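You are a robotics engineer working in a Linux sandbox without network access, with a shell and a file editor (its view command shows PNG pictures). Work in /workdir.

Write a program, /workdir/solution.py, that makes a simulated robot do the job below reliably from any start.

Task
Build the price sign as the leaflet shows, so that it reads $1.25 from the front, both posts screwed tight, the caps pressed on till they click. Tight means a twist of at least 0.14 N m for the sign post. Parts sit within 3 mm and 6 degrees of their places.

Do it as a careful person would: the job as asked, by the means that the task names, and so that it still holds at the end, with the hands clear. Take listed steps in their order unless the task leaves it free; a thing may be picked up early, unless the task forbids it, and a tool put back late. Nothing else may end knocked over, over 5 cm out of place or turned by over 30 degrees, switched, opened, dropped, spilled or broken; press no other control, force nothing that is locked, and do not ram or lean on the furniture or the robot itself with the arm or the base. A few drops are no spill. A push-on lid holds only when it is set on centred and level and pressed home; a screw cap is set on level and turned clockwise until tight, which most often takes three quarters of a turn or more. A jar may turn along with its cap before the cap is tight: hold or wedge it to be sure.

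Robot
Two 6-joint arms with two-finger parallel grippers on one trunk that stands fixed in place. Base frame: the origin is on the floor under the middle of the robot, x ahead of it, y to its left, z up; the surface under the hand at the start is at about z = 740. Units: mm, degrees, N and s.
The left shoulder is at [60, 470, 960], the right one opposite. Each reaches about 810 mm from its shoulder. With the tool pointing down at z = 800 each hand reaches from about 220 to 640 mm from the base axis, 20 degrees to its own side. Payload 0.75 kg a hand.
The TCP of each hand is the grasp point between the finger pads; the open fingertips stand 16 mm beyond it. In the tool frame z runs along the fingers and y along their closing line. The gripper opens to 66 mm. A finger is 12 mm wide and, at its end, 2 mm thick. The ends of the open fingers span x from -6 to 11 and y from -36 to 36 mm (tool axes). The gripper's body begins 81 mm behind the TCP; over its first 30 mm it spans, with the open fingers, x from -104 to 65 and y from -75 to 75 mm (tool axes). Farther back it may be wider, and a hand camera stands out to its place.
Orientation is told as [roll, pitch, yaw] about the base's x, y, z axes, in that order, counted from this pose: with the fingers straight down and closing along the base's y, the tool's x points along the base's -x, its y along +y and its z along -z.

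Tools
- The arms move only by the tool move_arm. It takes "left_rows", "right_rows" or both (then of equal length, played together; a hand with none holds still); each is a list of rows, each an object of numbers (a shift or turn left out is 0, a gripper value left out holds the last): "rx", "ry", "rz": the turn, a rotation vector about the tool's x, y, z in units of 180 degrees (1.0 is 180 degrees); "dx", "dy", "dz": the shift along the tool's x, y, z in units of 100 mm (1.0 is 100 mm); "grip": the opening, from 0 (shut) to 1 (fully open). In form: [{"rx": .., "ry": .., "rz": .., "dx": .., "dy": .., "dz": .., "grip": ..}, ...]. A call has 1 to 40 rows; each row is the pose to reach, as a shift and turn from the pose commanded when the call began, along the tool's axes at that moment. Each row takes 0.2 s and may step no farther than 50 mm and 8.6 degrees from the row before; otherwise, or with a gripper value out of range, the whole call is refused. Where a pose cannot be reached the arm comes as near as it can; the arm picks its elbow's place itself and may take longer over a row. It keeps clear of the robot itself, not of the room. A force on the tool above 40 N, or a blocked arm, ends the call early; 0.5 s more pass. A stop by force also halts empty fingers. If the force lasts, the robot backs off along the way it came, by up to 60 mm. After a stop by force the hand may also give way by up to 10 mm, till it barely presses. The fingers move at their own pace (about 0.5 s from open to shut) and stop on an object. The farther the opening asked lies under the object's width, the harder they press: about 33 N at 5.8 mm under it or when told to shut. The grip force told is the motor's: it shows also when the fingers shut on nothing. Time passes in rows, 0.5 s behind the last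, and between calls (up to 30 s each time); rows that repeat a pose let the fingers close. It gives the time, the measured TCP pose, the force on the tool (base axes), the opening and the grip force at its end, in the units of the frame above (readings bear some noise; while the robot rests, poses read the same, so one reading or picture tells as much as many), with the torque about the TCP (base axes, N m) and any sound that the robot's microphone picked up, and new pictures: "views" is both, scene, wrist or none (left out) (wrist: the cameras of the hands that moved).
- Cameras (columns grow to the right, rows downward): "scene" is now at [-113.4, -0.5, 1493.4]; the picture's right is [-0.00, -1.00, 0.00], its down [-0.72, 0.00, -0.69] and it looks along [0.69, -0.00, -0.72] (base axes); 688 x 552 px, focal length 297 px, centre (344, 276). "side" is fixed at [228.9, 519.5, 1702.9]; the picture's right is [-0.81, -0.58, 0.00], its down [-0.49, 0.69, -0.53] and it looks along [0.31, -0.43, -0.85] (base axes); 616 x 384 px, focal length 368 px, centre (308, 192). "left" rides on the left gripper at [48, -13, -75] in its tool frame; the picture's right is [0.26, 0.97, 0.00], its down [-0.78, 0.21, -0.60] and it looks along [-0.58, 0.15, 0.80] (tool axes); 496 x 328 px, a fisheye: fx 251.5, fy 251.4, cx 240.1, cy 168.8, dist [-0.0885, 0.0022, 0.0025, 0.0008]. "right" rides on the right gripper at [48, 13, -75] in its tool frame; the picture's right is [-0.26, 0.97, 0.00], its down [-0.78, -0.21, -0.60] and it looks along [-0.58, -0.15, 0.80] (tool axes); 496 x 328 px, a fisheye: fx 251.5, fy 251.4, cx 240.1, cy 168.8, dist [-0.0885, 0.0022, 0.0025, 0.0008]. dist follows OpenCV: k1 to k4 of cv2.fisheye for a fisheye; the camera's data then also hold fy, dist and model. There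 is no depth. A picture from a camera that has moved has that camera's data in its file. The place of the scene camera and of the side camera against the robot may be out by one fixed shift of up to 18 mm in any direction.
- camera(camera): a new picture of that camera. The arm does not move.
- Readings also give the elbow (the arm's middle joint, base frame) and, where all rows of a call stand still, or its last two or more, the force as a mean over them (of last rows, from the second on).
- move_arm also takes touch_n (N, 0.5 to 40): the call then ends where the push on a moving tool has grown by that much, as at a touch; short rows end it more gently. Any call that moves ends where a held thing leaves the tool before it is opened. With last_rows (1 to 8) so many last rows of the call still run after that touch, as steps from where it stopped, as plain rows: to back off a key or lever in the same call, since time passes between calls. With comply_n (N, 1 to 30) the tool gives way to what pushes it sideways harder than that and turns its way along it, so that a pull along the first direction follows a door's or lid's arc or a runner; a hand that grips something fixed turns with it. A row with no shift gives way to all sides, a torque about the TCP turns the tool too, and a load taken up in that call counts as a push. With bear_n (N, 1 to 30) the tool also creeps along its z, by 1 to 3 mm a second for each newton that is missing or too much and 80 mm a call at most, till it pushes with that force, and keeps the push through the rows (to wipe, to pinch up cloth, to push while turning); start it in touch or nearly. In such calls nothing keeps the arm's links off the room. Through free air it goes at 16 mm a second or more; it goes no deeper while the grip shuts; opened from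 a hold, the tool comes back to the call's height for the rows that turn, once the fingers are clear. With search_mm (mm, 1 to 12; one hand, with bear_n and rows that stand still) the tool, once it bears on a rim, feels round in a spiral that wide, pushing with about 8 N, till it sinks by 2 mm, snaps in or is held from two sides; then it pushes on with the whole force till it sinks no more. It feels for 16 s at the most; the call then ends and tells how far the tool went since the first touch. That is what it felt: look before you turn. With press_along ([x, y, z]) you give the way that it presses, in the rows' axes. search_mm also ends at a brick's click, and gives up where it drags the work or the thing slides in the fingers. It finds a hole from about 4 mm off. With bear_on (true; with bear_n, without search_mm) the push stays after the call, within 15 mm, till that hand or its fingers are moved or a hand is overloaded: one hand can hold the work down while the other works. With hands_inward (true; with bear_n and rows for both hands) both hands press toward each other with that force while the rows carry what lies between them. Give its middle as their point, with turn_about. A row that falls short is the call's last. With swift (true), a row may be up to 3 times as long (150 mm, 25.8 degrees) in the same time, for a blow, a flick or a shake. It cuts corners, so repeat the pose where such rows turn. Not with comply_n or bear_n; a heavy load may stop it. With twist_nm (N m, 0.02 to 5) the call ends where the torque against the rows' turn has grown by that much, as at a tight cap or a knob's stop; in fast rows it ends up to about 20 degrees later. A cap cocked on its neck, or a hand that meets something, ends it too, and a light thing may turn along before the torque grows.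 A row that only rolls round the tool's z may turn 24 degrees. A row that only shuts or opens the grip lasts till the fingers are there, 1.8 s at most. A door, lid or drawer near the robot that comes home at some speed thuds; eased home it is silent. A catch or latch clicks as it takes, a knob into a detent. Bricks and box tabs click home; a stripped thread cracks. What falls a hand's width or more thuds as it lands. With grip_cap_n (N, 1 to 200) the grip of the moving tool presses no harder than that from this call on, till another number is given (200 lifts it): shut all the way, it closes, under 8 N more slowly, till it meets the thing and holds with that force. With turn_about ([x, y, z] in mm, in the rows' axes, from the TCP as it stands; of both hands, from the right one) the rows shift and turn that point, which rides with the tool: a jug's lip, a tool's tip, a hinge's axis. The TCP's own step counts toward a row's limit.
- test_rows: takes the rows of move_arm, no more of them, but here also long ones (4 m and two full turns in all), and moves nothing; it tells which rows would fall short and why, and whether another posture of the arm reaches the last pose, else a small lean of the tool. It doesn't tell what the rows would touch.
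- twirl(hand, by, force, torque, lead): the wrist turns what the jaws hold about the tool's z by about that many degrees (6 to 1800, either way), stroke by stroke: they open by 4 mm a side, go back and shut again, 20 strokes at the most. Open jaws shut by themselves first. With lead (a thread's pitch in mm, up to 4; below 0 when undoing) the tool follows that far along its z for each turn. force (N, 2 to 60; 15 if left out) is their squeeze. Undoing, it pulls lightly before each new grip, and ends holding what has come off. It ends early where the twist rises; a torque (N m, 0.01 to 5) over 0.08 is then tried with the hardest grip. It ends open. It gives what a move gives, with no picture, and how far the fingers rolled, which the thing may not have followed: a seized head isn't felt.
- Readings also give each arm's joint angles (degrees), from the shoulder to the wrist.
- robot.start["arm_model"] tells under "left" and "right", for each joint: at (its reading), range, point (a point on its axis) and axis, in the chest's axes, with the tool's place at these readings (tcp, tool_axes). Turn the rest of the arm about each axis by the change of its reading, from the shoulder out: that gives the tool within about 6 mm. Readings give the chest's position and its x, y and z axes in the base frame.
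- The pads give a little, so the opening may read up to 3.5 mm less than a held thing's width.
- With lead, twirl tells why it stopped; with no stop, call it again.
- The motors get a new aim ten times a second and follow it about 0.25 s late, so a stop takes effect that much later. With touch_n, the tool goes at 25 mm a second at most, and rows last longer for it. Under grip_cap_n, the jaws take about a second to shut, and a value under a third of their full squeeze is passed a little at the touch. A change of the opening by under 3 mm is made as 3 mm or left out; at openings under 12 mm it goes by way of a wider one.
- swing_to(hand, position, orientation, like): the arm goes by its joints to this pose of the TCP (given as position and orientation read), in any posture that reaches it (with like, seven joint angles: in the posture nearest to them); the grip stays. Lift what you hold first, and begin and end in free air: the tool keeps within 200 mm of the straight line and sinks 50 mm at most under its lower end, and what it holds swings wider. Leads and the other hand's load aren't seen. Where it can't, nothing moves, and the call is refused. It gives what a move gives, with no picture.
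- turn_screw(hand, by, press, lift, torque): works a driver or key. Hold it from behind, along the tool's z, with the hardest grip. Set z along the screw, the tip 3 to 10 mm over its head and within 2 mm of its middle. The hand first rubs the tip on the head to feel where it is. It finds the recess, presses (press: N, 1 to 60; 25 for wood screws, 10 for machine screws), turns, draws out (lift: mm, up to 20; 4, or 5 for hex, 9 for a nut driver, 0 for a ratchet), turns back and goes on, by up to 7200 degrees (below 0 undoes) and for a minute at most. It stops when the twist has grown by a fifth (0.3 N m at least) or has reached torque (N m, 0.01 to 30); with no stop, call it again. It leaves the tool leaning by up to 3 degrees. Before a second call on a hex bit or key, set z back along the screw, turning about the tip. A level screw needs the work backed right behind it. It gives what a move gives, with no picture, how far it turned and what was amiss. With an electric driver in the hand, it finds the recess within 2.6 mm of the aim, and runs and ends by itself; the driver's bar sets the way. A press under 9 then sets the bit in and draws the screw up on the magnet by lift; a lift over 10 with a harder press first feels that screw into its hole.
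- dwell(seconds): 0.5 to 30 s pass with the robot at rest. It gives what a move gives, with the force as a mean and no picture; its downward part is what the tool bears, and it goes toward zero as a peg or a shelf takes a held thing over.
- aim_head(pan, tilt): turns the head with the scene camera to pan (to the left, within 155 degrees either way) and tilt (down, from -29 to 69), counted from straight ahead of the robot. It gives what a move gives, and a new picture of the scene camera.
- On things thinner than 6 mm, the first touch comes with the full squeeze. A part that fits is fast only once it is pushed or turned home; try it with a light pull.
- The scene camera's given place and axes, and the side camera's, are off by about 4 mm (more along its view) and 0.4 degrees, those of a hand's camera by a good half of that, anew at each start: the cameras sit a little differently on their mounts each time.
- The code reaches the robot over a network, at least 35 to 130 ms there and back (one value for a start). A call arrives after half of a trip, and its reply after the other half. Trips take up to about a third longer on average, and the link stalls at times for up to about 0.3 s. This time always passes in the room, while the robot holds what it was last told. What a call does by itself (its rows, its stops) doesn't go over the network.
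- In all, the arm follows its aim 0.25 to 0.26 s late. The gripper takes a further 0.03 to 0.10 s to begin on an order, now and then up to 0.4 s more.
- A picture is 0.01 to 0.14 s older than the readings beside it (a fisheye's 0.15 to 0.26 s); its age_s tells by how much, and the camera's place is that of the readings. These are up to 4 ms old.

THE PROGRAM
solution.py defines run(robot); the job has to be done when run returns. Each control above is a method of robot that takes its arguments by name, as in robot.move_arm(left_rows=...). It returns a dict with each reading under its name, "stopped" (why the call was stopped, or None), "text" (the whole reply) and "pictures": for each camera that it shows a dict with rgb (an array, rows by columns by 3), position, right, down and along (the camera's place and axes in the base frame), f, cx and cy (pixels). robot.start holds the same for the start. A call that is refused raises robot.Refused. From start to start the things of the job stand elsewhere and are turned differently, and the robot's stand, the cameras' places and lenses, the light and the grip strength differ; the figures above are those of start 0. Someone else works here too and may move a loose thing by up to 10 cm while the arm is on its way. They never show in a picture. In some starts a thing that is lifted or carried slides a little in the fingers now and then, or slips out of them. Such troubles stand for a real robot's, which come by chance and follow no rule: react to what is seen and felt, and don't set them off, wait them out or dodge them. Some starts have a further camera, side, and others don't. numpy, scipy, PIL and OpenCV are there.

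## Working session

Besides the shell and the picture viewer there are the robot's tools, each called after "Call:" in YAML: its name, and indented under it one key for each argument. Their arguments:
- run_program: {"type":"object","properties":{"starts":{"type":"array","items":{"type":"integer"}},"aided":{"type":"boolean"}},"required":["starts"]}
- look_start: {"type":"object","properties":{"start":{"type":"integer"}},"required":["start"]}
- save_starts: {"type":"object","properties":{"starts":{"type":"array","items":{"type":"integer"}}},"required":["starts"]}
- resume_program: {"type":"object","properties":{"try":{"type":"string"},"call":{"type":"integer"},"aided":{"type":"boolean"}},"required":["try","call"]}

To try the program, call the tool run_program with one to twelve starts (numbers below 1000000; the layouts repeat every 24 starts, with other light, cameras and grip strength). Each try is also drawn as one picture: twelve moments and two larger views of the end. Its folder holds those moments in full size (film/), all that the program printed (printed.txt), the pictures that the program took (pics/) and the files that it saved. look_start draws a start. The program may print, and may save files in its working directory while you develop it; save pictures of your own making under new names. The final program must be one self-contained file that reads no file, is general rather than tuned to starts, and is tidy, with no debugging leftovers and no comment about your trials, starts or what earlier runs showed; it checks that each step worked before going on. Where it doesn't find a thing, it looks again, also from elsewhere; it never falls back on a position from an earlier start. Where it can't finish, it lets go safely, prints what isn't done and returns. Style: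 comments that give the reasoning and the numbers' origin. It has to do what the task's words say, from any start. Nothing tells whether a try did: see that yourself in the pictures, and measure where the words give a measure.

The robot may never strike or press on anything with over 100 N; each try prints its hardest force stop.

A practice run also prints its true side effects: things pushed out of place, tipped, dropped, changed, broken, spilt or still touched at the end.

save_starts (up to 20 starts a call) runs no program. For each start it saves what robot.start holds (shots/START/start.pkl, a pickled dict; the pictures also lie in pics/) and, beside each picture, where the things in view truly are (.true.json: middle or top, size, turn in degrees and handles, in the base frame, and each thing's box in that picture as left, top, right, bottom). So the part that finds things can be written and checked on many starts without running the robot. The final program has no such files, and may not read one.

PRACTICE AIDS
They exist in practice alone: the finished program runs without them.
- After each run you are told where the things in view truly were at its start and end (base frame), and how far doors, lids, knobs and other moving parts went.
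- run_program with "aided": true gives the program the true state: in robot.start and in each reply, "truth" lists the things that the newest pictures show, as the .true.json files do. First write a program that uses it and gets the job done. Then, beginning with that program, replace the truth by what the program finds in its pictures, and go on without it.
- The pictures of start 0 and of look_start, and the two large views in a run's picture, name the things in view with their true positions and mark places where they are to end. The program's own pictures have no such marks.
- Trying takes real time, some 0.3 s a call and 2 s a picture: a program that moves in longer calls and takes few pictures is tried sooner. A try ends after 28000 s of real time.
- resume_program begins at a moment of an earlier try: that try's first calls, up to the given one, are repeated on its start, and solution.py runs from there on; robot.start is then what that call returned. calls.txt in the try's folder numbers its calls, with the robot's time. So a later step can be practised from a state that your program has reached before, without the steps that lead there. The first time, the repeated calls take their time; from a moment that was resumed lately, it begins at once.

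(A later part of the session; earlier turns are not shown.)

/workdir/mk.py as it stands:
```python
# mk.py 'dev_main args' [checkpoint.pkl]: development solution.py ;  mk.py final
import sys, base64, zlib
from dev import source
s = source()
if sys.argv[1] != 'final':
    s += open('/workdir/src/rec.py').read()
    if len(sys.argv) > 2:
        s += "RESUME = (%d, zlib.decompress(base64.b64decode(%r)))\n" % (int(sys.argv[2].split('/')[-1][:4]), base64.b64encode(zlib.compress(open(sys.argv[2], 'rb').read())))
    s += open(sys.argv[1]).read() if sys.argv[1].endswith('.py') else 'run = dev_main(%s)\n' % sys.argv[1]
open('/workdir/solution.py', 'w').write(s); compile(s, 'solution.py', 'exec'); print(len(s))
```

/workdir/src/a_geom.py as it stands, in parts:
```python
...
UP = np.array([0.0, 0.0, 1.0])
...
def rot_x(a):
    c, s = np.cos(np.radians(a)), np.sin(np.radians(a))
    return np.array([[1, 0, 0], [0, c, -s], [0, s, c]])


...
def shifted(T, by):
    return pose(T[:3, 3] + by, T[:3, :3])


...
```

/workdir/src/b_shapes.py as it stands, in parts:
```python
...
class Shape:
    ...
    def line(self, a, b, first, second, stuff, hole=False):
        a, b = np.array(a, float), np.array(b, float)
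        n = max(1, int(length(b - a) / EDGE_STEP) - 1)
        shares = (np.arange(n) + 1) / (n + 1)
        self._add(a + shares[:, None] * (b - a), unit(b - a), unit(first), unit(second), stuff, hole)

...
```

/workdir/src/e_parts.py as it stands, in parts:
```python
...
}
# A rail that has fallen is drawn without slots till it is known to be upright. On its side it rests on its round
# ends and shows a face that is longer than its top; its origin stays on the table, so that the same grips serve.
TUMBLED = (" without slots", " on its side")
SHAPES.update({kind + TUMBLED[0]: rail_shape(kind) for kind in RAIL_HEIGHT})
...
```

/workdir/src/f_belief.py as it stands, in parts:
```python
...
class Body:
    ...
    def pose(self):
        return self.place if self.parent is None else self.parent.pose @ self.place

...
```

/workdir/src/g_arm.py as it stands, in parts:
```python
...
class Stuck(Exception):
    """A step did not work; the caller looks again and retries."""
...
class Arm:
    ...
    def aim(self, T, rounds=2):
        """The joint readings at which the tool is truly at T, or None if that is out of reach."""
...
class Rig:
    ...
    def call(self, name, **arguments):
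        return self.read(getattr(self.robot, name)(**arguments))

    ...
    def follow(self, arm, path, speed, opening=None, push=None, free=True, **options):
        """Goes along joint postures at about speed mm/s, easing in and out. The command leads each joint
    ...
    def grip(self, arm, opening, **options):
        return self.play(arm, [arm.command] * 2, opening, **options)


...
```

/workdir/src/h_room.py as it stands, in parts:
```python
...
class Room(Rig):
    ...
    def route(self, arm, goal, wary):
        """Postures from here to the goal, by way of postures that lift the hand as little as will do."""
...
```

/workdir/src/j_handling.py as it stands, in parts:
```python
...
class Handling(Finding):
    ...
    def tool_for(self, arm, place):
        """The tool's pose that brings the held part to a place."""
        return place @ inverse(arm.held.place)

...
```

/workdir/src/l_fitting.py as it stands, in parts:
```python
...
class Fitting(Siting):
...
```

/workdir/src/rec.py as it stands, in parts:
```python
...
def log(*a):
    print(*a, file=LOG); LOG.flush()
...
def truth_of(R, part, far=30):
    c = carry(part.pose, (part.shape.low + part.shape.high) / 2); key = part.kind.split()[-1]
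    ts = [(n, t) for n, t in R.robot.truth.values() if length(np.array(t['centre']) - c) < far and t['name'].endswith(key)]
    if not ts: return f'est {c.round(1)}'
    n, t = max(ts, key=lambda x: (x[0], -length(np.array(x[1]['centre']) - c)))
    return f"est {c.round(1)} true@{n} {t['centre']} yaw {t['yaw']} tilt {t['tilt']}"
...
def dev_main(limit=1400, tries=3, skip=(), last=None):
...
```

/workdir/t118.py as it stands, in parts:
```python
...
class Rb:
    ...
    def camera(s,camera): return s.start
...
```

```bash
cd /workdir && cat > bak/ex_carrydrop.py <<'EOF'

_bring0, _slots_up0, DROP = Fitting.bring, Handling.slots_up, {}
def true_rail(self, kind):
    r = self.robot.camera(camera='scene'); return [(t['centre'], t['yaw'], t['tilt']) for t in r.get('truth') or [] if t['name'] == kind]
def bring(self, arm, seat, *a, **k):
    rng = DROP.setdefault('rng', np.random.default_rng(int(abs(self.robot.start['left_position'][0]) * 1000)))
    if 'kind' not in DROP: DROP['kind'] = ('tile rail', 'grooved rail')[rng.integers(2)]
    if arm.held.kind == DROP['kind']:
        DROP['kind'] = None
        q = arm.aim(self.tool_for(arm, seat.pose(seat.entry + 22)))
        path = q is not None and (self.route(arm, q, True) or self.route(arm, q, False))
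        if path and len(path) > 3: self.follow(arm, path[:max(2, int(len(path) * rng.uniform(0.1, 0.7)))], 150)
        up = self.line(arm, shifted(arm.pose, 10 * UP) @ pose(R=rot_x(rng.choice((-1, 1)) * rng.uniform(5, 25))))
        if up: self.follow(arm, up, 80)
        log('DROP at', arm.held.kind, arm.held.pose[:3, 3], arm.held.pose[:3, 2])
        self.grip(arm, 30); self.call('dwell', seconds=0.6); self.grip(arm, 0)
        log('DROPPED', true_rail(self, arm.held.kind))
        raise Stuck('dropped on purpose')
    return _bring0(self, arm, seat, *a, **k)
def slots_up(self, rail):
    out = _slots_up0(self, rail)
    log('SLOTS', rail.kind, repr(rail.tumbled), out, truth_of(self, rail))
    return out
Fitting.bring, Handling.slots_up = bring, slots_up
run = dev_main(limit=2800, tries=6)
EOF
cp -r src bak/src038 && python mk.py bak/ex_carrydrop.py
```

```text
165769
```

Call:
run_program:
  starts: [246,247,248,249,250,251,252,253,254,255,256,257]
  aided: true

```text
start 246: the program ran to its end; ended at 1064 s after 757 calls; force stops 0; side effects: none; picture: runs/038_start246/film.png
truly, at the start (base frame, mm): sign base middle [402.0, 177.0, 755.0], turned -27.0 degrees; tile rail middle [375.0, -10.0, 750.0], turned -9.0 degrees; five tile middle [588.0, -62.0, 780.0], turned -90.0 degrees; dollar tile middle [588.0, -166.0, 780.0], turned -90.0 degrees; point tile middle [588.0, -218.0, 780.0], turned -90.0 degrees; two tile middle [653.0, -88.0, 812.0], turned -90.0 degrees; one tile middle [653.0, -192.0, 812.0], turned -90.0 degrees; grooved rail middle [636.0, 137.0, 751.0], turned -88.0 degrees; red header card middle [660.0, 420.0, 786.0], turned -90.0 degrees; white foot card middle [616.0, 420.0, 767.0], turned -90.0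 degrees; sign post middle [558.0, 341.0, 813.0], turned 103.0 degrees; sign post middle [460.0, 410.0, 813.0], turned 124.0 degrees; post cap middle [360.0, 371.0, 751.0], turned 77.0 degrees; post cap middle [482.0, 539.0, 751.0], turned 49.0 degrees; three tile middle [588.0, -114.0, 780.0], turned -90.0 degrees; seven tile middle [653.0, -140.0, 812.0], turned -90.0 degrees
truly, at the end (base frame, mm): sign base middle [337.0, 122.0, 755.0], turned -30.0 degrees; tile rail middle [341.0, 128.0, 806.0], turned -30.0 degrees; five tile middle [406.0, 92.0, 838.0], turned -30.0 degrees; dollar tile middle [277.0, 164.0, 838.0], turned -29.0 degrees; point tile middle [341.0, 128.0, 838.0], turned -29.0 degrees; two tile middle [369.0, 112.0, 838.0], turned -30.0 degrees; one tile middle [312.0, 144.0, 838.0], turned -29.0 degrees; grooved rail middle [636.0, 137.0, 751.0], turned -88.0 degrees; red header card middle [660.0, 420.0, 786.0], turned -90.0 degrees; white foot card middle [616.0, 420.0, 767.0], turned -90.0 degrees; sign post middle [439.0, 74.0, 829.0], turned -140.0 degrees; sign post middle [244.0, 184.0, 829.0], turned -130.0 degrees; post cap middle [439.0, 74.0, 903.0], turned 49.0 degrees; post cap middle [244.0, 184.0, 903.0], turned -10.0 degrees; divider middle [513.0, -415.0, 773.0], turned 0.0 degrees; divider middle [513.0, -455.0, 773.0], turned 0.0 degrees
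 the grooved rail within reach: the grooved rail cannot be moved from where it is; bringing the grooved rail within reach: the grooved rail cannot be moved from where it is; bringing the grooved rail within reach: the grooved rail cannot be moved from where it is; bringing the grooved rail within reach: the grooved rail cannot be moved from where it is; bringing the grooved rail within reach: the grooved rail cannot be moved from where it is; bringing the grooved rail within reach: the grooved rail cannot be moved from where it is; FAILED bringing the grooved rail within reach; the grooved rail: the grooved rail cannot be moved from where it is; the grooved rail: the grooved rail cannot be moved from where it is; the grooved rail: the grooved rail cannot be moved from where it is; the grooved rail: the grooved rail cannot be moved from where it is; the grooved rail: the grooved rail cannot be moved from where it is; the grooved rail: the grooved rail cannot be moved from where it is; FAILED the grooved rail; the header card: no grip on the header card suits; the header card: no grip on the header card suits; the header card: no grip on the header card suits; the header card: no grip on the header card suits; the header card: no grip on the header card suits; the header card: no grip on the header card suits; FAILED the header card; setting the header upright: the header card is not where it was; setting the header upright: the header card is not where it was; setting the header upright: the header card is not where it was; setting the header upright: the header card is not where it was; setting the header upright: the header card is not where it was; setting the header upright: the header card is not where it was; FAILED setting the header upright; the foot card: no grip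 on the foot card suits; the foot card: no grip on the foot card suits; the foot card: no grip on the foot card suits; the foot card: no grip on the foot card suits; the foot card: no grip on the foot card suits; the foot card: no grip on the foot card suits; FAILED the foot card; a last look at the header: the header card is not where it was; a last look at the header: the header card is not where it was; a last look at the header: the header card is not where it was; a last look at the header: the header card is not where it was; a last look at the header: the header card is not where it was; a last look at the header: the header card is not where it was; FAILED a last look at the header

start 247: the program ran to its end; ended at 1480 s after 905 calls; force stops 0; side effects: none; picture: runs/038_start247/film.png
truly, at the start (base frame, mm): sign base middle [482.0, 86.0, 755.0], turned 41.0 degrees; tile rail middle [495.0, -221.0, 750.0], turned -73.0 degrees; five tile middle [588.0, -162.0, 780.0], turned -90.0 degrees; dollar tile middle [588.0, -266.0, 780.0], turned -90.0 degrees; point tile middle [588.0, -318.0, 780.0], turned -90.0 degrees; two tile middle [653.0, -188.0, 812.0], turned -90.0 degrees; one tile middle [653.0, -292.0, 812.0], turned -90.0 degrees; grooved rail middle [352.0, -173.0, 751.0], turned 110.0 degrees; red header card middle [660.0, 320.0, 786.0], turned -90.0 degrees; white foot card middle [616.0, 320.0, 767.0], turned -90.0 degrees; sign post middle [555.0, 256.0, 813.0], turned 82.0 degrees; sign post middle [491.0, 286.0, 813.0], turned 61.0 degrees; post cap middle [552.0, 401.0, 751.0], turned -69.0 degrees; post cap middle [530.0, 462.0, 751.0], turned 153.0 degrees; divider middle [513.0, -635.0, 773.0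], turned 0.0 degrees; divider middle [513.0, -595.0, 773.0], turned 0.0 degrees
truly, at the end (base frame, mm): sign base middle [353.0, 115.0, 755.0], turned -26.0 degrees; tile rail middle [355.0, 122.0, 806.0], turned 154.0 degrees; five tile middle [422.0, 89.0, 838.0], turned -26.0 degrees; dollar tile middle [289.0, 153.0, 838.0], turned -26.0 degrees; point tile middle [356.0, 121.0, 838.0], turned -26.0 degrees; two tile middle [384.0, 107.0, 838.0], turned -26.0 degrees; one tile middle [325.0, 136.0, 838.0], turned -26.0 degrees; grooved rail middle [356.0, 122.0, 880.0], turned -26.0 degrees; red header card middle [357.0, 121.0, 921.0], turned -26.0 degrees; white foot card middle [338.0, 86.0, 767.0], turned -26.0 degrees; sign post middle [256.0, 171.0, 829.0], turned -147.0 degrees; sign post middle [457.0, 73.0, 829.0], turned -154.0 degrees; post cap middle [457.0, 73.0, 903.0], turned -94.0 degrees; post cap middle [256.0, 171.0, 903.0], turned 97.0 degrees; divider middle [513.0, -515.0, 773.0], turned 0.0 degrees; divider middle [513.0, -555.0, 773.0], turned 0.0 degrees
t=1480.4 the grooved rail: the grooved rail is not where it was; the grooved rail: dropped on purpose

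start 248: the program ran to its end; ended at 1539 s after 1012 calls; force stops 0; side effects: none; picture: runs/038_start248/film.png
truly, at the start (base frame, mm): sign base middle [476.0, 70.0, 755.0], turned 166.0 degrees; tile rail middle [377.0, -228.0, 750.0], turned -104.0 degrees; five tile middle [588.0, -162.0, 780.0], turned -90.0 degrees; dollar tile middle [588.0, -266.0, 780.0], turned -90.0 degrees; point tile middle [588.0, -318.0, 780.0], turned -90.0 degrees; two tile middle [653.0, -188.0, 812.0], turned -90.0 degrees; one tile middle [653.0, -292.0, 812.0], turned -90.0 degrees; grooved rail middle [457.0, -73.0, 751.0], turned 0.0 degrees; red header card middle [660.0, 320.0, 786.0], turned -90.0 degrees; white foot card middle [616.0, 320.0, 767.0], turned -90.0 degrees; sign post middle [567.0, 295.0, 813.0], turned 112.0 degrees; sign post middle [503.0, 254.0, 813.0], turned 79.0 degrees; post cap middle [374.0, 243.0, 751.0], turned 81.0 degrees; post cap middle [449.0, 463.0, 751.0], turned 124.0 degrees; divider middle [513.0, -635.0, 773.0], turned 0.0 degrees; divider middle [513.0, -595.0, 773.0], turned 0.0 degrees
truly, at the end (base frame, mm): sign base middle [345.0, 130.0, 755.0], turned -28.0 degrees; tile rail middle [348.0, 136.0, 806.0], turned 153.0 degrees; five tile middle [414.0, 102.0, 838.0], turned -28.0 degrees; dollar tile middle [282.0, 170.0, 838.0], turned -28.0 degrees; point tile middle [348.0, 136.0, 838.0], turned -26.0 degrees; two tile middle [377.0, 121.0, 838.0], turned -27.0 degrees; one tile middle [319.0, 151.0, 838.0], turned -27.0 degrees; grooved rail middle [349.0, 137.0, 880.0], turned -28.0 degrees; red header card middle [349.0, 136.0, 921.0], turned -28.0 degrees; white foot card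 middle [330.0, 101.0, 767.0], turned -28.0 degrees; sign post middle [249.0, 188.0, 829.0], turned -117.0 degrees; sign post middle [448.0, 85.0, 829.0], turned 163.0 degrees; post cap middle [448.0, 85.0, 903.0], turned 84.0 degrees; post cap middle [249.0, 188.0, 903.0], turned 66.0 degrees; divider middle [513.0, -515.0, 773.0], turned 0.0 degrees; divider middle [513.0, -555.0, 773.0], turned 0.0 degrees
t=1538.7 the tile rail: dropped on purpose

start 249: the program ran to its end; ended at 1050 s after 681 calls; force stops 0; side effects: sign bar is still touched; picture: runs/038_start249/film.png
truly, at the start (base frame, mm): sign base middle [355.0, 28.0, 755.0], turned -82.0 degrees; tile rail middle [507.0, 61.0, 750.0], turned 101.0 degrees; five tile middle [588.0, -162.0, 780.0], turned -90.0 degrees; dollar tile middle [588.0, -266.0, 780.0], turned -90.0 degrees; point tile middle [588.0, -318.0, 780.0], turned -90.0 degrees; two tile middle [653.0, -188.0, 812.0], turned -90.0 degrees; one tile middle [653.0, -292.0, 812.0], turned -90.0 degrees; grooved rail middle [417.0, -326.0, 751.0], turned 7.0 degrees; red header card middle [660.0, 320.0, 786.0], turned -90.0 degrees; white foot card middle [616.0, 320.0, 767.0], turned -90.0 degrees; sign post middle [586.0, 112.0, 813.0], turned 80.0 degrees; sign post middle [487.0, 324.0, 813.0], turned 91.0 degrees; post cap middle [561.0, 298.0, 751.0], turned 54.0 degrees; post cap middle [437.0, 474.0, 751.0], turned -50.0 degrees; divider middle [513.0, -635.0, 773.0], turned 0.0 degrees; divider middle [513.0, -595.0, 773.0], turned 0.0 degrees
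truly, at the end (base frame, mm): sign base middle [326.0, 124.0, 755.0], turned -32.0 degrees; tile rail middle [329.0, 131.0, 806.0], turned 148.0 degrees; five tile middle [391.0, 90.0, 838.0], turned -32.0 degrees; dollar tile middle [266.0, 169.0, 838.0], turned -31.0 degrees; point tile middle [329.0, 130.0, 838.0], turned -32.0 degrees; two tile middle [357.0, 114.0, 838.0], turned -32.0 degrees; one tile middle [301.0, 148.0, 838.0], turned -32.0 degrees; grooved rail middle [240.0, -46.0, 1093.0], turned -53.0 degrees; red header card middle [660.0, 320.0, 786.0], turned -90.0 degrees; white foot card middle [616.0, 320.0, 767.0], turned -90.0 degrees; sign post middle [425.0, 71.0, 829.0], turned 34.0 degrees; sign post middle [234.0, 189.0, 829.0], turned -128.0 degrees; post cap middle [561.0, 298.0, 751.0], turned 54.0 degrees; post cap middle [437.0, 474.0, 751.0], turned -50.0 degrees
t=1050.2 the grooved rail: dropped on purpose; the grooved rail: the grooved rail is not where it was; the grooved rail: the grooved rail is not where it was; the grooved rail: the grooved rail is not where it was; the grooved rail: the grooved rail is not where it was; the grooved rail: the grooved rail is not where it was; FAILED the grooved rail; clearing the right hand: the grooved rail is not where it was; clearing the right hand: the grooved rail is not where it was; clearing the right hand: the grooved rail is not where it was

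start 250: the program ran to its end; ended at 1378 s after 864 calls; force stops 0; side effects: none; picture: runs/038_start250/film.png
truly, at the start (base frame, mm): sign base middle [427.0, 148.0, 755.0], turned 3.0 degrees; tile rail middle [381.0, -97.0, 750.0], turned 134.0 degrees; five tile middle [588.0, -112.0, 780.0], turned -90.0 degrees; dollar tile middle [588.0, -216.0, 780.0], turned -90.0 degrees; point tile middle [588.0, -268.0, 780.0], turned -90.0 degrees; two tile middle [653.0, -138.0, 812.0], turned -90.0 degrees; one tile middle [653.0, -242.0, 812.0], turned -90.0 degrees; grooved rail middle [512.0, -204.0, 751.0], turned -92.0 degrees; red header card middle [660.0, 370.0, 786.0], turned -90.0 degrees; white foot card middle [616.0, 370.0, 767.0], turned -90.0 degrees; sign post middle [427.0, 319.0, 813.0], turned 126.0 degrees; sign post middle [350.0, 290.0, 813.0], turned 97.0 degrees; post cap middle [471.0, 385.0, 751.0], turned 94.0 degrees; post cap middle [443.0, 469.0, 751.0], turned 173.0 degrees; three tile middle [588.0, -164.0, 780.0], turned -90.0 degrees; seven tile middle [653.0, -190.0, 812.0], turned -90.0 degrees
truly, at the end (base frame, mm): sign base middle [347.0, 111.0, 755.0], turned -16.0 degrees; tile rail middle [349.0, 118.0, 806.0], turned -16.0 degrees; five tile middle [420.0, 97.0, 838.0], turned -16.0 degrees; dollar tile middle [278.0, 139.0, 838.0], turned -16.0 degrees; point tile middle [349.0, 118.0, 838.0], turned -17.0 degrees; two tile middle [381.0, 109.0, 838.0], turned -16.0 degrees; one tile middle [317.0, 127.0, 838.0], turned -16.0 degrees; grooved rail middle [349.0, 118.0, 880.0], turned -16.0 degrees; red header card middle [350.0, 116.0, 921.0], turned -16.0 degrees; white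 foot card middle [339.0, 80.0, 767.0], turned -16.0 degrees; sign post middle [242.0, 150.0, 829.0], turned -107.0 degrees; sign post middle [457.0, 86.0, 829.0], turned -177.0 degrees; post cap middle [457.0, 86.0, 903.0], turned 52.0 degrees; post cap middle [242.0, 150.0, 903.0], turned 126.0 degrees; divider middle [513.0, -465.0, 773.0], turned 0.0 degrees; divider middle [513.0, -505.0, 773.0], turned 0.0 degrees
t=1378.3 the grooved rail: dropped on purpose

start 251: the program ran to its end; ended at 1525 s after 922 calls; force stops 0; side effects: none; picture: runs/038_start251/film.png
truly, at the start (base frame, mm): sign base middle [467.0, 108.0, 755.0], turned 177.0 degrees; tile rail middle [603.0, -18.0, 750.0], turned 11.0 degrees; five tile middle [588.0, -112.0, 780.0], turned -90.0 degrees; dollar tile middle [588.0, -216.0, 780.0], turned -90.0 degrees; point tile middle [588.0, -268.0, 780.0], turned -90.0 degrees; two tile middle [653.0, -138.0, 812.0], turned -90.0 degrees; one tile middle [653.0, -242.0, 812.0], turned -90.0 degrees; grooved rail middle [410.0, -189.0, 751.0], turned 91.0 degrees; red header card middle [660.0, 370.0, 786.0], turned -90.0 degrees; white foot card middle [616.0, 370.0, 767.0], turned -90.0 degrees; sign post middle [545.0, 226.0, 813.0], turned 118.0 degrees; sign post middle [413.0, 275.0, 813.0], turned 104.0 degrees; post cap middle [462.0, 454.0, 751.0], turned 118.0 degrees; post cap middle [496.0, 535.0, 751.0], turned -140.0 degrees; three tile middle [588.0, -164.0, 780.0], turned -90.0 degrees
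truly, at the end (base frame, mm): sign base middle [350.0, 124.0, 755.0], turned -27.0 degrees; tile rail middle [353.0, 130.0, 806.0], turned 153.0 degrees; five tile middle [419.0, 97.0, 838.0], turned -27.0 degrees; dollar tile middle [287.0, 163.0, 838.0], turned -26.0 degrees; point tile middle [353.0, 130.0, 838.0], turned -26.0 degrees; two tile middle [382.0, 116.0, 838.0], turned -27.0 degrees; one tile middle [324.0, 145.0, 838.0], turned -26.0 degrees; grooved rail middle [354.0, 131.0, 880.0], turned -27.0 degrees; red header card middle [354.0, 129.0, 921.0], turned -27.0 degrees; white foot card middle [335.0, 96.0, 767.0], turned -27.0 degrees; sign post middle [254.0, 181.0, 829.0], turned -114.0 degrees; sign post middle [454.0, 81.0, 829.0], turned -111.0 degrees; post cap middle [454.0, 81.0, 903.0], turned 91.0 degrees; post cap middle [254.0, 181.0, 903.0], turned 163.0 degrees; divider middle [513.0, -465.0, 773.0], turned 0.0 degrees; divider middle [513.0, -505.0, 773.0], turned 0.0 degrees
t=1524.9 the tile rail: dropped on purpose

start 252: the program ran to its end; ended at 1372 s after 927 calls; force stops 0; side effects: none; picture: runs/038_start252/film.png
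truly, at the start (base frame, mm): sign base middle [457.0, 70.0, 755.0], turned 177.0 degrees; tile rail middle [419.0, -272.0, 750.0], turned -64.0 degrees; five tile middle [588.0, -162.0, 780.0], turned -90.0 degrees; dollar tile middle [588.0, -266.0, 780.0], turned -90.0 degrees; point tile middle [588.0, -318.0, 780.0], turned -90.0 degrees; two tile middle [653.0, -188.0, 812.0], turned -90.0 degrees; one tile middle [653.0, -292.0, 812.0], turned -90.0 degrees; grooved rail middle [534.0, -259.0, 751.0], turned -86.0 degrees; red header card middle [660.0, 320.0, 786.0], turned -90.0 degrees; white foot card middle [616.0, 320.0, 767.0], turned -90.0 degrees; sign post middle [394.0, 259.0, 813.0], turned 57.0 degrees; sign post middle [559.0, 235.0, 813.0], turned 89.0 degrees; post cap middle [379.0, 376.0, 751.0], turned 83.0 degrees; post cap middle [463.0, 457.0, 751.0], turned 114.0 degrees; three tile middle [588.0, -214.0, 780.0], turned -90.0 degrees
truly, at the end (base frame, mm): sign base middle [343.0, 117.0, 755.0], turned -35.0 degrees; tile rail middle [347.0, 123.0, 806.0], turned -35.0 degrees; five tile middle [407.0, 80.0, 838.0], turned -35.0 degrees; dollar tile middle [285.0, 165.0, 838.0], turned -35.0 degrees; point tile middle [347.0, 122.0, 838.0], turned -35.0 degrees; two tile middle [373.0, 104.0, 838.0], turned -35.0 degrees; one tile middle [319.0, 141.0, 838.0], turned -34.0 degrees; grooved rail middle [348.0, 123.0, 880.0], turned 145.0 degrees; red header card middle [348.0, 123.0, 921.0], turned -35.0 degrees; white foot card middle [325.0, 90.0, 767.0], turned -35.0 degrees; sign post middle [440.0, 59.0, 829.0], turned -65.0 degrees; sign post middle [255.0, 186.0, 829.0], turned -139.0 degrees; post cap middle [440.0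, 59.0, 903.0], turned 79.0 degrees; post cap middle [255.0, 186.0, 903.0], turned 51.0 degrees; divider middle [513.0, -515.0, 773.0], turned 0.0 degrees; divider middle [513.0, -555.0, 773.0], turned 0.0 degrees
t=1372.3 the tile rail: dropped on purpose

start 253: the program ran to its end; ended at 1675 s after 1183 calls; force stops 0; side effects: none; picture: runs/038_start253/film.png
truly, at the start (base frame, mm): sign base middle [410.0, 70.0, 755.0], turned 80.0 degrees; tile rail middle [385.0, -263.0, 750.0], turned 73.0 degrees; five tile middle [588.0, -162.0, 780.0], turned -90.0 degrees; dollar tile middle [588.0, -266.0, 780.0], turned -90.0 degrees; point tile middle [588.0, -318.0, 780.0], turned -90.0 degrees; two tile middle [653.0, -188.0, 812.0], turned -90.0 degrees; one tile middle [653.0, -292.0, 812.0], turned -90.0 degrees; grooved rail middle [472.0, -224.0, 751.0], turned -94.0 degrees; red header card middle [660.0, 320.0, 786.0], turned -90.0 degrees; white foot card middle [616.0, 320.0, 767.0], turned -90.0 degrees; sign post middle [396.0, 251.0, 813.0], turned 71.0 degrees; sign post middle [552.0, 291.0, 813.0], turned 85.0 degrees; post cap middle [360.0, 302.0, 751.0], turned 114.0 degrees; post cap middle [583.0, 342.0, 751.0], turned 124.0 degrees; divider middle [513.0, -635.0, 773.0], turned 0.0 degrees; divider middle [513.0, -595.0, 773.0], turned 0.0 degrees
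truly, at the end (base frame, mm): sign base middle [349.0, 118.0, 755.0], turned -34.0 degrees; tile rail middle [353.0, 124.0, 806.0], turned -34.0 degrees; five tile middle [415.0, 83.0, 838.0], turned -34.0 degrees; dollar tile middle [292.0, 166.0, 838.0], turned -34.0 degrees; point tile middle [353.0, 125.0, 838.0], turned -34.0 degrees; two tile middle [381.0, 106.0, 838.0], turned -34.0 degrees; one tile middle [325.0, 141.0, 838.0], turned -34.0 degrees; grooved rail middle [344.0, 45.0, 752.0], turned 147.0 degrees; red header card middle [322.0, 0.0, 755.0], turned -41.0 degrees; white foot card middle [616.0, 320.0, 767.0], turned -90.0 degrees; sign post middle [446.0, 61.0, 829.0], turned -145.0 degrees; sign post middle [260.0, 186.0, 829.0], turned -146.0 degrees; post cap middle [446.0, 61.0, 903.0], turned 80.0 degrees; post cap middle [260.0, 186.0, 903.0], turned 58.0 degrees; divider middle [513.0, -515.0, 773.0], turned 0.0 degrees; divider middle [513.0, -555.0, 773.0], turned 0.0 degrees
t=1675.3 the grooved rail: dropped on purpose; the grooved rail: the grooved rail cannot be moved from where it is; the grooved rail: the grooved rail cannot be moved from where it is; the grooved rail: the grooved rail cannot be moved from where it is; the grooved rail: the grooved rail cannot be moved from where it is; the grooved rail: the grooved rail cannot be moved from where it is; FAILED the grooved rail; the header card: the header card does not go in; the header card: the header card does not go in; the header card: the header card ran into something; the header card: the header card ran into something; the header card: the header card ran into something; the header card: the header card ran into something; FAILED the header card; clearing the left hand: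 the header card is not where it was

start 254: the program ran to its end; ended at 1618 s after 972 calls; force stops 0; side effects: none; picture: runs/038_start254/film.png
truly, at the start (base frame, mm): sign base middle [511.0, 88.0, 755.0], turned -9.0 degrees; tile rail middle [284.0, -102.0, 750.0], turned 95.0 degrees; five tile middle [588.0, -112.0, 780.0], turned -90.0 degrees; dollar tile middle [588.0, -216.0, 780.0], turned -90.0 degrees; point tile middle [588.0, -268.0, 780.0], turned -90.0 degrees; two tile middle [653.0, -138.0, 812.0], turned -90.0 degrees; one tile middle [653.0, -242.0, 812.0], turned -90.0 degrees; grooved rail middle [410.0, -192.0, 751.0], turned 66.0 degrees; red header card middle [660.0, 370.0, 786.0], turned -90.0 degrees; white foot card middle [616.0, 370.0, 767.0], turned -90.0 degrees; sign post middle [394.0, 253.0, 813.0], turned 88.0 degrees; sign post middle [463.0, 279.0, 813.0], turned 101.0 degrees; post cap middle [402.0, 379.0, 751.0], turned 94.0 degrees; post cap middle [388.0, 463.0, 751.0], turned -23.0 degrees; divider middle [513.0, -585.0, 773.0], turned 0.0 degrees; divider middle [513.0, -545.0, 773.0], turned 0.0 degrees
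truly, at the end (base frame, mm): sign base middle [347.0, 106.0, 755.0], turned -19.0 degrees; tile rail middle [349.0, 112.0, 806.0], turned 161.0 degrees; five tile middle [419.0, 88.0, 838.0], turned -18.0 degrees; dollar tile middle [279.0, 135.0, 838.0], turned -19.0 degrees; point tile middle [349.0, 112.0, 838.0], turned -17.0 degrees; two tile middle [380.0, 101.0, 838.0], turned -18.0 degrees; one tile middle [318.0, 122.0, 838.0], turned -18.0 degrees; grooved rail middle [350.0, 112.0, 880.0], turned -19.0 degrees; red header card middle [350.0, 111.0, 921.0], turned -19.0 degrees; white foot card middle [337.0, 75.0, 767.0], turned -19.0 degrees; sign post middle [456.0, 77.0, 829.0], turned -155.0 degrees; sign post middle [244.0, 148.0, 829.0], turned -128.0 degrees; post cap middle [456.0, 77.0, 903.0], turned 73.0 degrees; post cap middle [244.0, 148.0, 903.0], turned -71.0 degrees; divider middle [513.0, -465.0, 773.0], turned 0.0 degrees; divider middle [513.0, -505.0, 773.0], turned 0.0 degrees
t=1618.3 bringing the base within reach: the base is not where it was; the grooved rail: dropped on purpose

start 255: the program ran to its end; ended at 1416 s after 932 calls; force stops 0; side effects: none; picture: runs/038_start255/film.png
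truly, at the start (base frame, mm): sign base middle [480.0, 81.0, 755.0], turned 142.0 degrees; tile rail middle [360.0, -224.0, 750.0], turned -29.0 degrees; five tile middle [588.0, -162.0, 780.0], turned -90.0 degrees; dollar tile middle [588.0, -266.0, 780.0], turned -90.0 degrees; point tile middle [588.0, -318.0, 780.0], turned -90.0 degrees; two tile middle [653.0, -188.0, 812.0], turned -90.0 degrees; one tile middle [653.0, -292.0, 812.0], turned -90.0 degrees; grooved rail middle [537.0, -186.0, 751.0], turned -94.0 degrees; red header card middle [660.0, 320.0, 786.0], turned -90.0 degrees; white foot card middle [616.0, 320.0, 767.0], turned -90.0 degrees; sign post middle [425.0, 255.0, 813.0], turned 88.0 degrees; sign post middle [494.0, 252.0, 813.0], turned 91.0 degrees; post cap middle [516.0, 420.0, 751.0], turned -140.0 degrees; post cap middle [361.0, 520.0, 751.0], turned 138.0 degrees; divider middle [513.0, -635.0, 773.0], turned 0.0 degrees; divider middle [513.0, -595.0, 773.0], turned 0.0 degrees
truly, at the end (base frame, mm): sign base middle [344.0, 115.0, 755.0], turned -27.0 degrees; tile rail middle [347.0, 121.0, 806.0], turned -27.0 degrees; five tile middle [412.0, 87.0, 838.0], turned -27.0 degrees; dollar tile middle [280.0, 154.0, 838.0], turned -27.0 degrees; point tile middle [346.0, 120.0, 838.0], turned -27.0 degrees; two tile middle [376.0, 105.0, 838.0], turned -27.0 degrees; one tile middle [317.0, 135.0, 838.0], turned -27.0 degrees; grooved rail middle [347.0, 121.0, 880.0], turned -27.0 degrees; red header card middle [347.0, 120.0, 921.0], turned -27.0 degrees; white foot card middle [329.0, 85.0, 767.0], turned -27.0 degrees; sign post middle [447.0, 70.0, 829.0], turned -160.0 degrees; sign post middle [247.0, 172.0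, 829.0], turned -140.0 degrees; post cap middle [447.0, 70.0, 903.0], turned 43.0 degrees; post cap middle [247.0, 172.0, 903.0], turned 82.0 degrees; divider middle [513.0, -515.0, 773.0], turned 0.0 degrees; divider middle [513.0, -555.0, 773.0], turned 0.0 degrees
t=1415.8 the tile rail: dropped on purpose

start 256: the program ran to its end; ended at 1428 s after 913 calls; force stops 0; side effects: none; picture: runs/038_start256/film.png
truly, at the start (base frame, mm): sign base middle [398.0, 155.0, 755.0], turned 176.0 degrees; tile rail middle [448.0, -61.0, 750.0], turned 73.0 degrees; five tile middle [588.0, -162.0, 780.0], turned -90.0 degrees; dollar tile middle [588.0, -266.0, 780.0], turned -90.0 degrees; point tile middle [588.0, -318.0, 780.0], turned -90.0 degrees; two tile middle [653.0, -188.0, 812.0], turned -90.0 degrees; one tile middle [653.0, -292.0, 812.0], turned -90.0 degrees; grooved rail middle [515.0, -337.0, 751.0], turned 110.0 degrees; red header card middle [660.0, 320.0, 786.0], turned -90.0 degrees; white foot card middle [616.0, 320.0, 767.0], turned -90.0 degrees; sign post middle [422.0, 246.0, 813.0], turned 125.0 degrees; sign post middle [480.0, 342.0, 813.0], turned 86.0 degrees; post cap middle [504.0, 472.0, 751.0], turned 71.0 degrees; divider middle [513.0, -635.0, 773.0], turned 0.0 degrees; divider middle [513.0, -595.0, 773.0], turned 0.0 degrees; divider middle [513.0, -555.0, 773.0], turned 0.0 degrees
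truly, at the end (base frame, mm): sign base middle [330.0, 116.0, 755.0], turned -38.0 degrees; tile rail middle [335.0, 121.0, 806.0], turned 142.0 degrees; five tile middle [393.0, 75.0, 838.0], turned -38.0 degrees; dollar tile middle [276.0, 167.0, 838.0], turned -38.0 degrees; point tile middle [335.0, 121.0, 838.0], turned -38.0 degrees; two tile middle [361.0, 101.0, 838.0], turned -38.0 degrees; one tile middle [308.0, 141.0, 838.0], turned -38.0 degrees; grooved rail middle [335.0, 122.0, 880.0], turned -38.0 degrees; red header card middle [334.0, 120.0, 921.0], turned -38.0 degrees; white foot card middle [311.0, 90.0, 767.0], turned -38.0 degrees; sign post middle [423.0, 53.0, 829.0], turned -172.0 degrees; sign post middle [247.0, 191.0, 829.0], turned -142.0 degrees; post cap middle [247.0, 191.0, 903.0], turned -171.0 degrees; post cap middle [423.0, 53.0, 903.0], turned 154.0 degrees; divider middle [513.0, -515.0, 773.0], turned 0.0 degrees; divider middle [513.0, -555.0, 773.0], turned 0.0 degrees
t=1428.1 the tile rail: dropped on purpose

start 257: the program ran to its end; ended at 1644 s after 1012 calls; force stops 0; side effects: none; picture: runs/038_start257/film.png
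truly, at the start (base frame, mm): sign base middle [465.0, 43.0, 755.0], turned -77.0 degrees; tile rail middle [525.0, -290.0, 750.0], turned -79.0 degrees; five tile middle [588.0, -162.0, 780.0], turned -90.0 degrees; dollar tile middle [588.0, -266.0, 780.0], turned -90.0 degrees; point tile middle [588.0, -318.0, 780.0], turned -90.0 degrees; two tile middle [653.0, -188.0, 812.0], turned -90.0 degrees; one tile middle [653.0, -292.0, 812.0], turned -90.0 degrees; grooved rail middle [383.0, -227.0, 751.0], turned -57.0 degrees; red header card middle [660.0, 320.0, 786.0], turned -90.0 degrees; white foot card middle [616.0, 320.0, 767.0], turned -90.0 degrees; sign post middle [544.0, 294.0, 813.0], turned 121.0 degrees; sign post middle [538.0, 225.0, 813.0], turned 111.0 degrees; post cap middle [416.0, 313.0, 751.0], turned -178.0 degrees; post cap middle [505.0, 379.0, 751.0], turned -143.0 degrees; divider middle [513.0, -635.0, 773.0], turned 0.0 degrees; divider middle [513.0, -595.0, 773.0], turned 0.0 degrees
truly, at the end (base frame, mm): sign base middle [352.0, 118.0, 755.0], turned -34.0 degrees; tile rail middle [355.0, 124.0, 806.0], turned -34.0 degrees; five tile middle [416.0, 83.0, 838.0], turned -34.0 degrees; dollar tile middle [294.0, 165.0, 838.0], turned -34.0 degrees; point tile middle [355.0, 124.0, 838.0], turned -33.0 degrees; two tile middle [382.0, 106.0, 838.0], turned -34.0 degrees; one tile middle [328.0, 142.0, 838.0], turned -34.0 degrees; grooved rail middle [356.0, 124.0, 880.0], turned 146.0 degrees; red header card middle [356.0, 122.0, 921.0], turned -34.0 degrees; white foot card middle [333.0, 91.0, 767.0], turned -34.0 degrees; sign post middle [263.0, 187.0, 829.0], turned -106.0 degrees; sign post middle [449.0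, 61.0, 829.0], turned -51.0 degrees; post cap middle [449.0, 61.0, 903.0], turned 177.0 degrees; post cap middle [263.0, 187.0, 903.0], turned 153.0 degrees; divider middle [513.0, -515.0, 773.0], turned 0.0 degrees; divider middle [513.0, -555.0, 773.0], turned 0.0 degrees
t=1643.8 the tile rail: dropped on purpose; the tile rail: the tile rail does not come upright
```

```bash
cd /workdir && cp bak/final032.py solution.py && for d in runs/038_*; do echo "== $d"; grep -h '^FAILED\|^SLOTS\|^DROPPED\|Error' $d/log.txt | cut -c1-135 | sed 's/ without slots/ws/; s/ on its side/side/; s/grooved rail/G/g; s/tile rail/T/g'; done | head -80
```

```text
== runs/038_start246
FAILED bringing the G within reach
FAILED the G
FAILED the header card
FAILED setting the header upright
FAILED the foot card
FAILED a last look at the header
== runs/038_start247
SLOTS G 'ws' True est [ 264.5 -111.2  751.4] true@591 [263.0, -111.0, 751.0] yaw -58.0 tilt 0
DROPPED [([295.0, -26.0, 752.0], -40.0, 90)]
SLOTS G 'side' False est [297.5 -25.9 752.3] true@640 [295.0, -26.0, 752.0] yaw -40.0 tilt 90
SLOTS G 'ws' True est [339.9 -80.1 751.1] true@670 [337.0, -80.0, 751.0] yaw 15.0 tilt 0
== runs/038_start248
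DROPPED [([309.0, 31.0, 752.0], 157.0, 90)]
SLOTS T 'side' False est [308.1  30.6 752.1] true@428 [309.0, 31.0, 752.0] yaw 157.0 tilt 90
SLOTS T 'ws' False est [362.4 296.4 750.3] true@457 [363.0, 296.0, 750.0] yaw 0.0 tilt 180
SLOTS T 'side' False est [345.  302.8 752.1] true@487 [346.0, 302.0, 752.0] yaw 0.0 tilt 90
SLOTS T 'ws' True est [386.4 291.4 750.2] true@514 [386.0, 291.0, 750.0] yaw 15.0 tilt 0
== runs/038_start249
DROPPED [([233.0, -28.0, 752.0], -52.0, 90)]
SLOTS G 'side' False est [243.9 -29.8 752.2] true@631 [233.0, -28.0, 752.0] yaw -52.0 tilt 90
FAILED the G
== runs/038_start250
DROPPED [([380.0, -36.0, 760.0], 37.0, 175)]
SLOTS G 'ws' False est [378.  -37.6 751.5] true@564 [380.0, -36.0, 760.0] yaw 37.0 tilt 175
SLOTS G 'ws' False est [340.2 -83.7 751.3] true@602 [345.0, -83.0, 752.0] yaw -149.0 tilt 90
SLOTS G 'ws' True est [348.  -76.5 751.1] true@636 [351.0, -77.0, 751.0] yaw -151.0 tilt 0
== runs/038_start251
DROPPED [([298.0, -11.0, 752.0], 168.0, 90)]
SLOTS T 'side' False est [299.1 -11.5 752. ] true@372 [298.0, -11.0, 752.0] yaw 168.0 tilt 90
SLOTS T 'ws' False est [339.7 259.1 750.2] true@388 [333.0, 250.0, 775.0] yaw 151.0 tilt 144
SLOTS T 'side' False est [362.7 244.3 752. ] true@428 [361.0, 243.0, 752.0] yaw 165.0 tilt 90
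SLOTS T 'ws' True est [341.4 261.3 750.2] true@455 [341.0, 261.0, 750.0] yaw 149.0 tilt 0
== runs/038_start252
DROPPED [([393.0, 110.0, 767.0], 99.0, 90)]
SLOTS T 'side' False est [393.8 106.9 766.8] true@415 [393.0, 110.0, 767.0] yaw 99.0 tilt 90
SLOTS T 'ws' True est [377.9 209.9 750.1] true@445 [378.0, 211.0, 750.0] yaw -31.0 tilt 0
== runs/038_start253
DROPPED [([343.0, 46.0, 752.0], 147.0, 90)]
SLOTS G 'side' False est [355.6  31.2 752.2] true@615 [343.0, 46.0, 752.0] yaw 147.0 tilt 90
SLOTS G 'side' False est [342.1  40.4 752.4] true@621 [343.0, 46.0, 752.0] yaw 147.0 tilt 90
SLOTS G 'side' False est [341.7  40.8 752.7] true@627 [343.0, 46.0, 752.0] yaw 147.0 tilt 90
SLOTS G 'side' False est [341.5  40.3 752.8] true@633 [343.0, 46.0, 752.0] yaw 147.0 tilt 90
SLOTS G 'side' False est [341.7  40.8 753. ] true@639 [343.0, 46.0, 752.0] yaw 147.0 tilt 90
FAILED the G
FAILED the header card
== runs/038_start254
DROPPED []
SLOTS G 'ws' False est [296.8 -49.9 751. ]
SLOTS G 'ws' False est [355.  -16.9 751. ]
SLOTS G 'side' False est [369.  -40.8 752. ] true@690 [367.0, -44.0, 752.0] yaw -1.0 tilt 90
SLOTS G 'ws' True est [347.3 -78.8 751.2] true@721 [346.0, -81.0, 751.0] yaw 31.0 tilt 0
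== runs/038_start255
DROPPED [([299.0, 36.0, 761.0], -174.0, 84)]
SLOTS T 'side' False est [303.6  35.9 762.1] true@400 [299.0, 36.0, 761.0] yaw -174.0 tilt 84
SLOTS T 'ws' True est [396.6 213.5 750.2] true@429 [389.0, 214.0, 750.0] yaw -15.0 tilt 0
== runs/038_start256
DROPPED [([320.0, 27.0, 750.0], 140.0, 0)]
SLOTS T 'ws' True est [332.9  23.1 750.1] true@446 [320.0, 27.0, 750.0] yaw 140.0 tilt 0
SLOTS G 'ws' True est [301.7 -17.1 751.2] true@697 [287.0, -12.0, 751.0] yaw -61.0 tilt 0
== runs/038_start257
DROPPED [([352.0, 68.0, 766.0], 146.0, 180)]
SLOTS T 'ws' False est [347.1  70.6 765.7] true@360 [352.0, 68.0, 766.0] yaw 146.0 tilt 180
SLOTS T 'side' False est [296.8 386.5 752.2] true@388 [299.0, 384.0, 752.0] yaw -74.0 tilt 90
SLOTS T 'ws' False est [316.1 340.7 750.1] true@418 [315.0, 334.0, 750.0] yaw -44.0 tilt 0
SLOTS T 'side' False est [342.7 262.9 752.1] true@446 [345.0, 261.0, 752.0] yaw -16.0 tilt 90
SLOTS T 'ws' False est [303.6 320.7 750.1]
SLOTS T 'side' False est [345.2 280.3 752. ] true@503 [347.0, 278.0, 752.0] yaw -16.0 tilt 90
SLOTS T 'side' True est [317.6 316.3 752.2] true@534 [320.0, 314.0, 750.0] yaw -46.0 tilt 0
```

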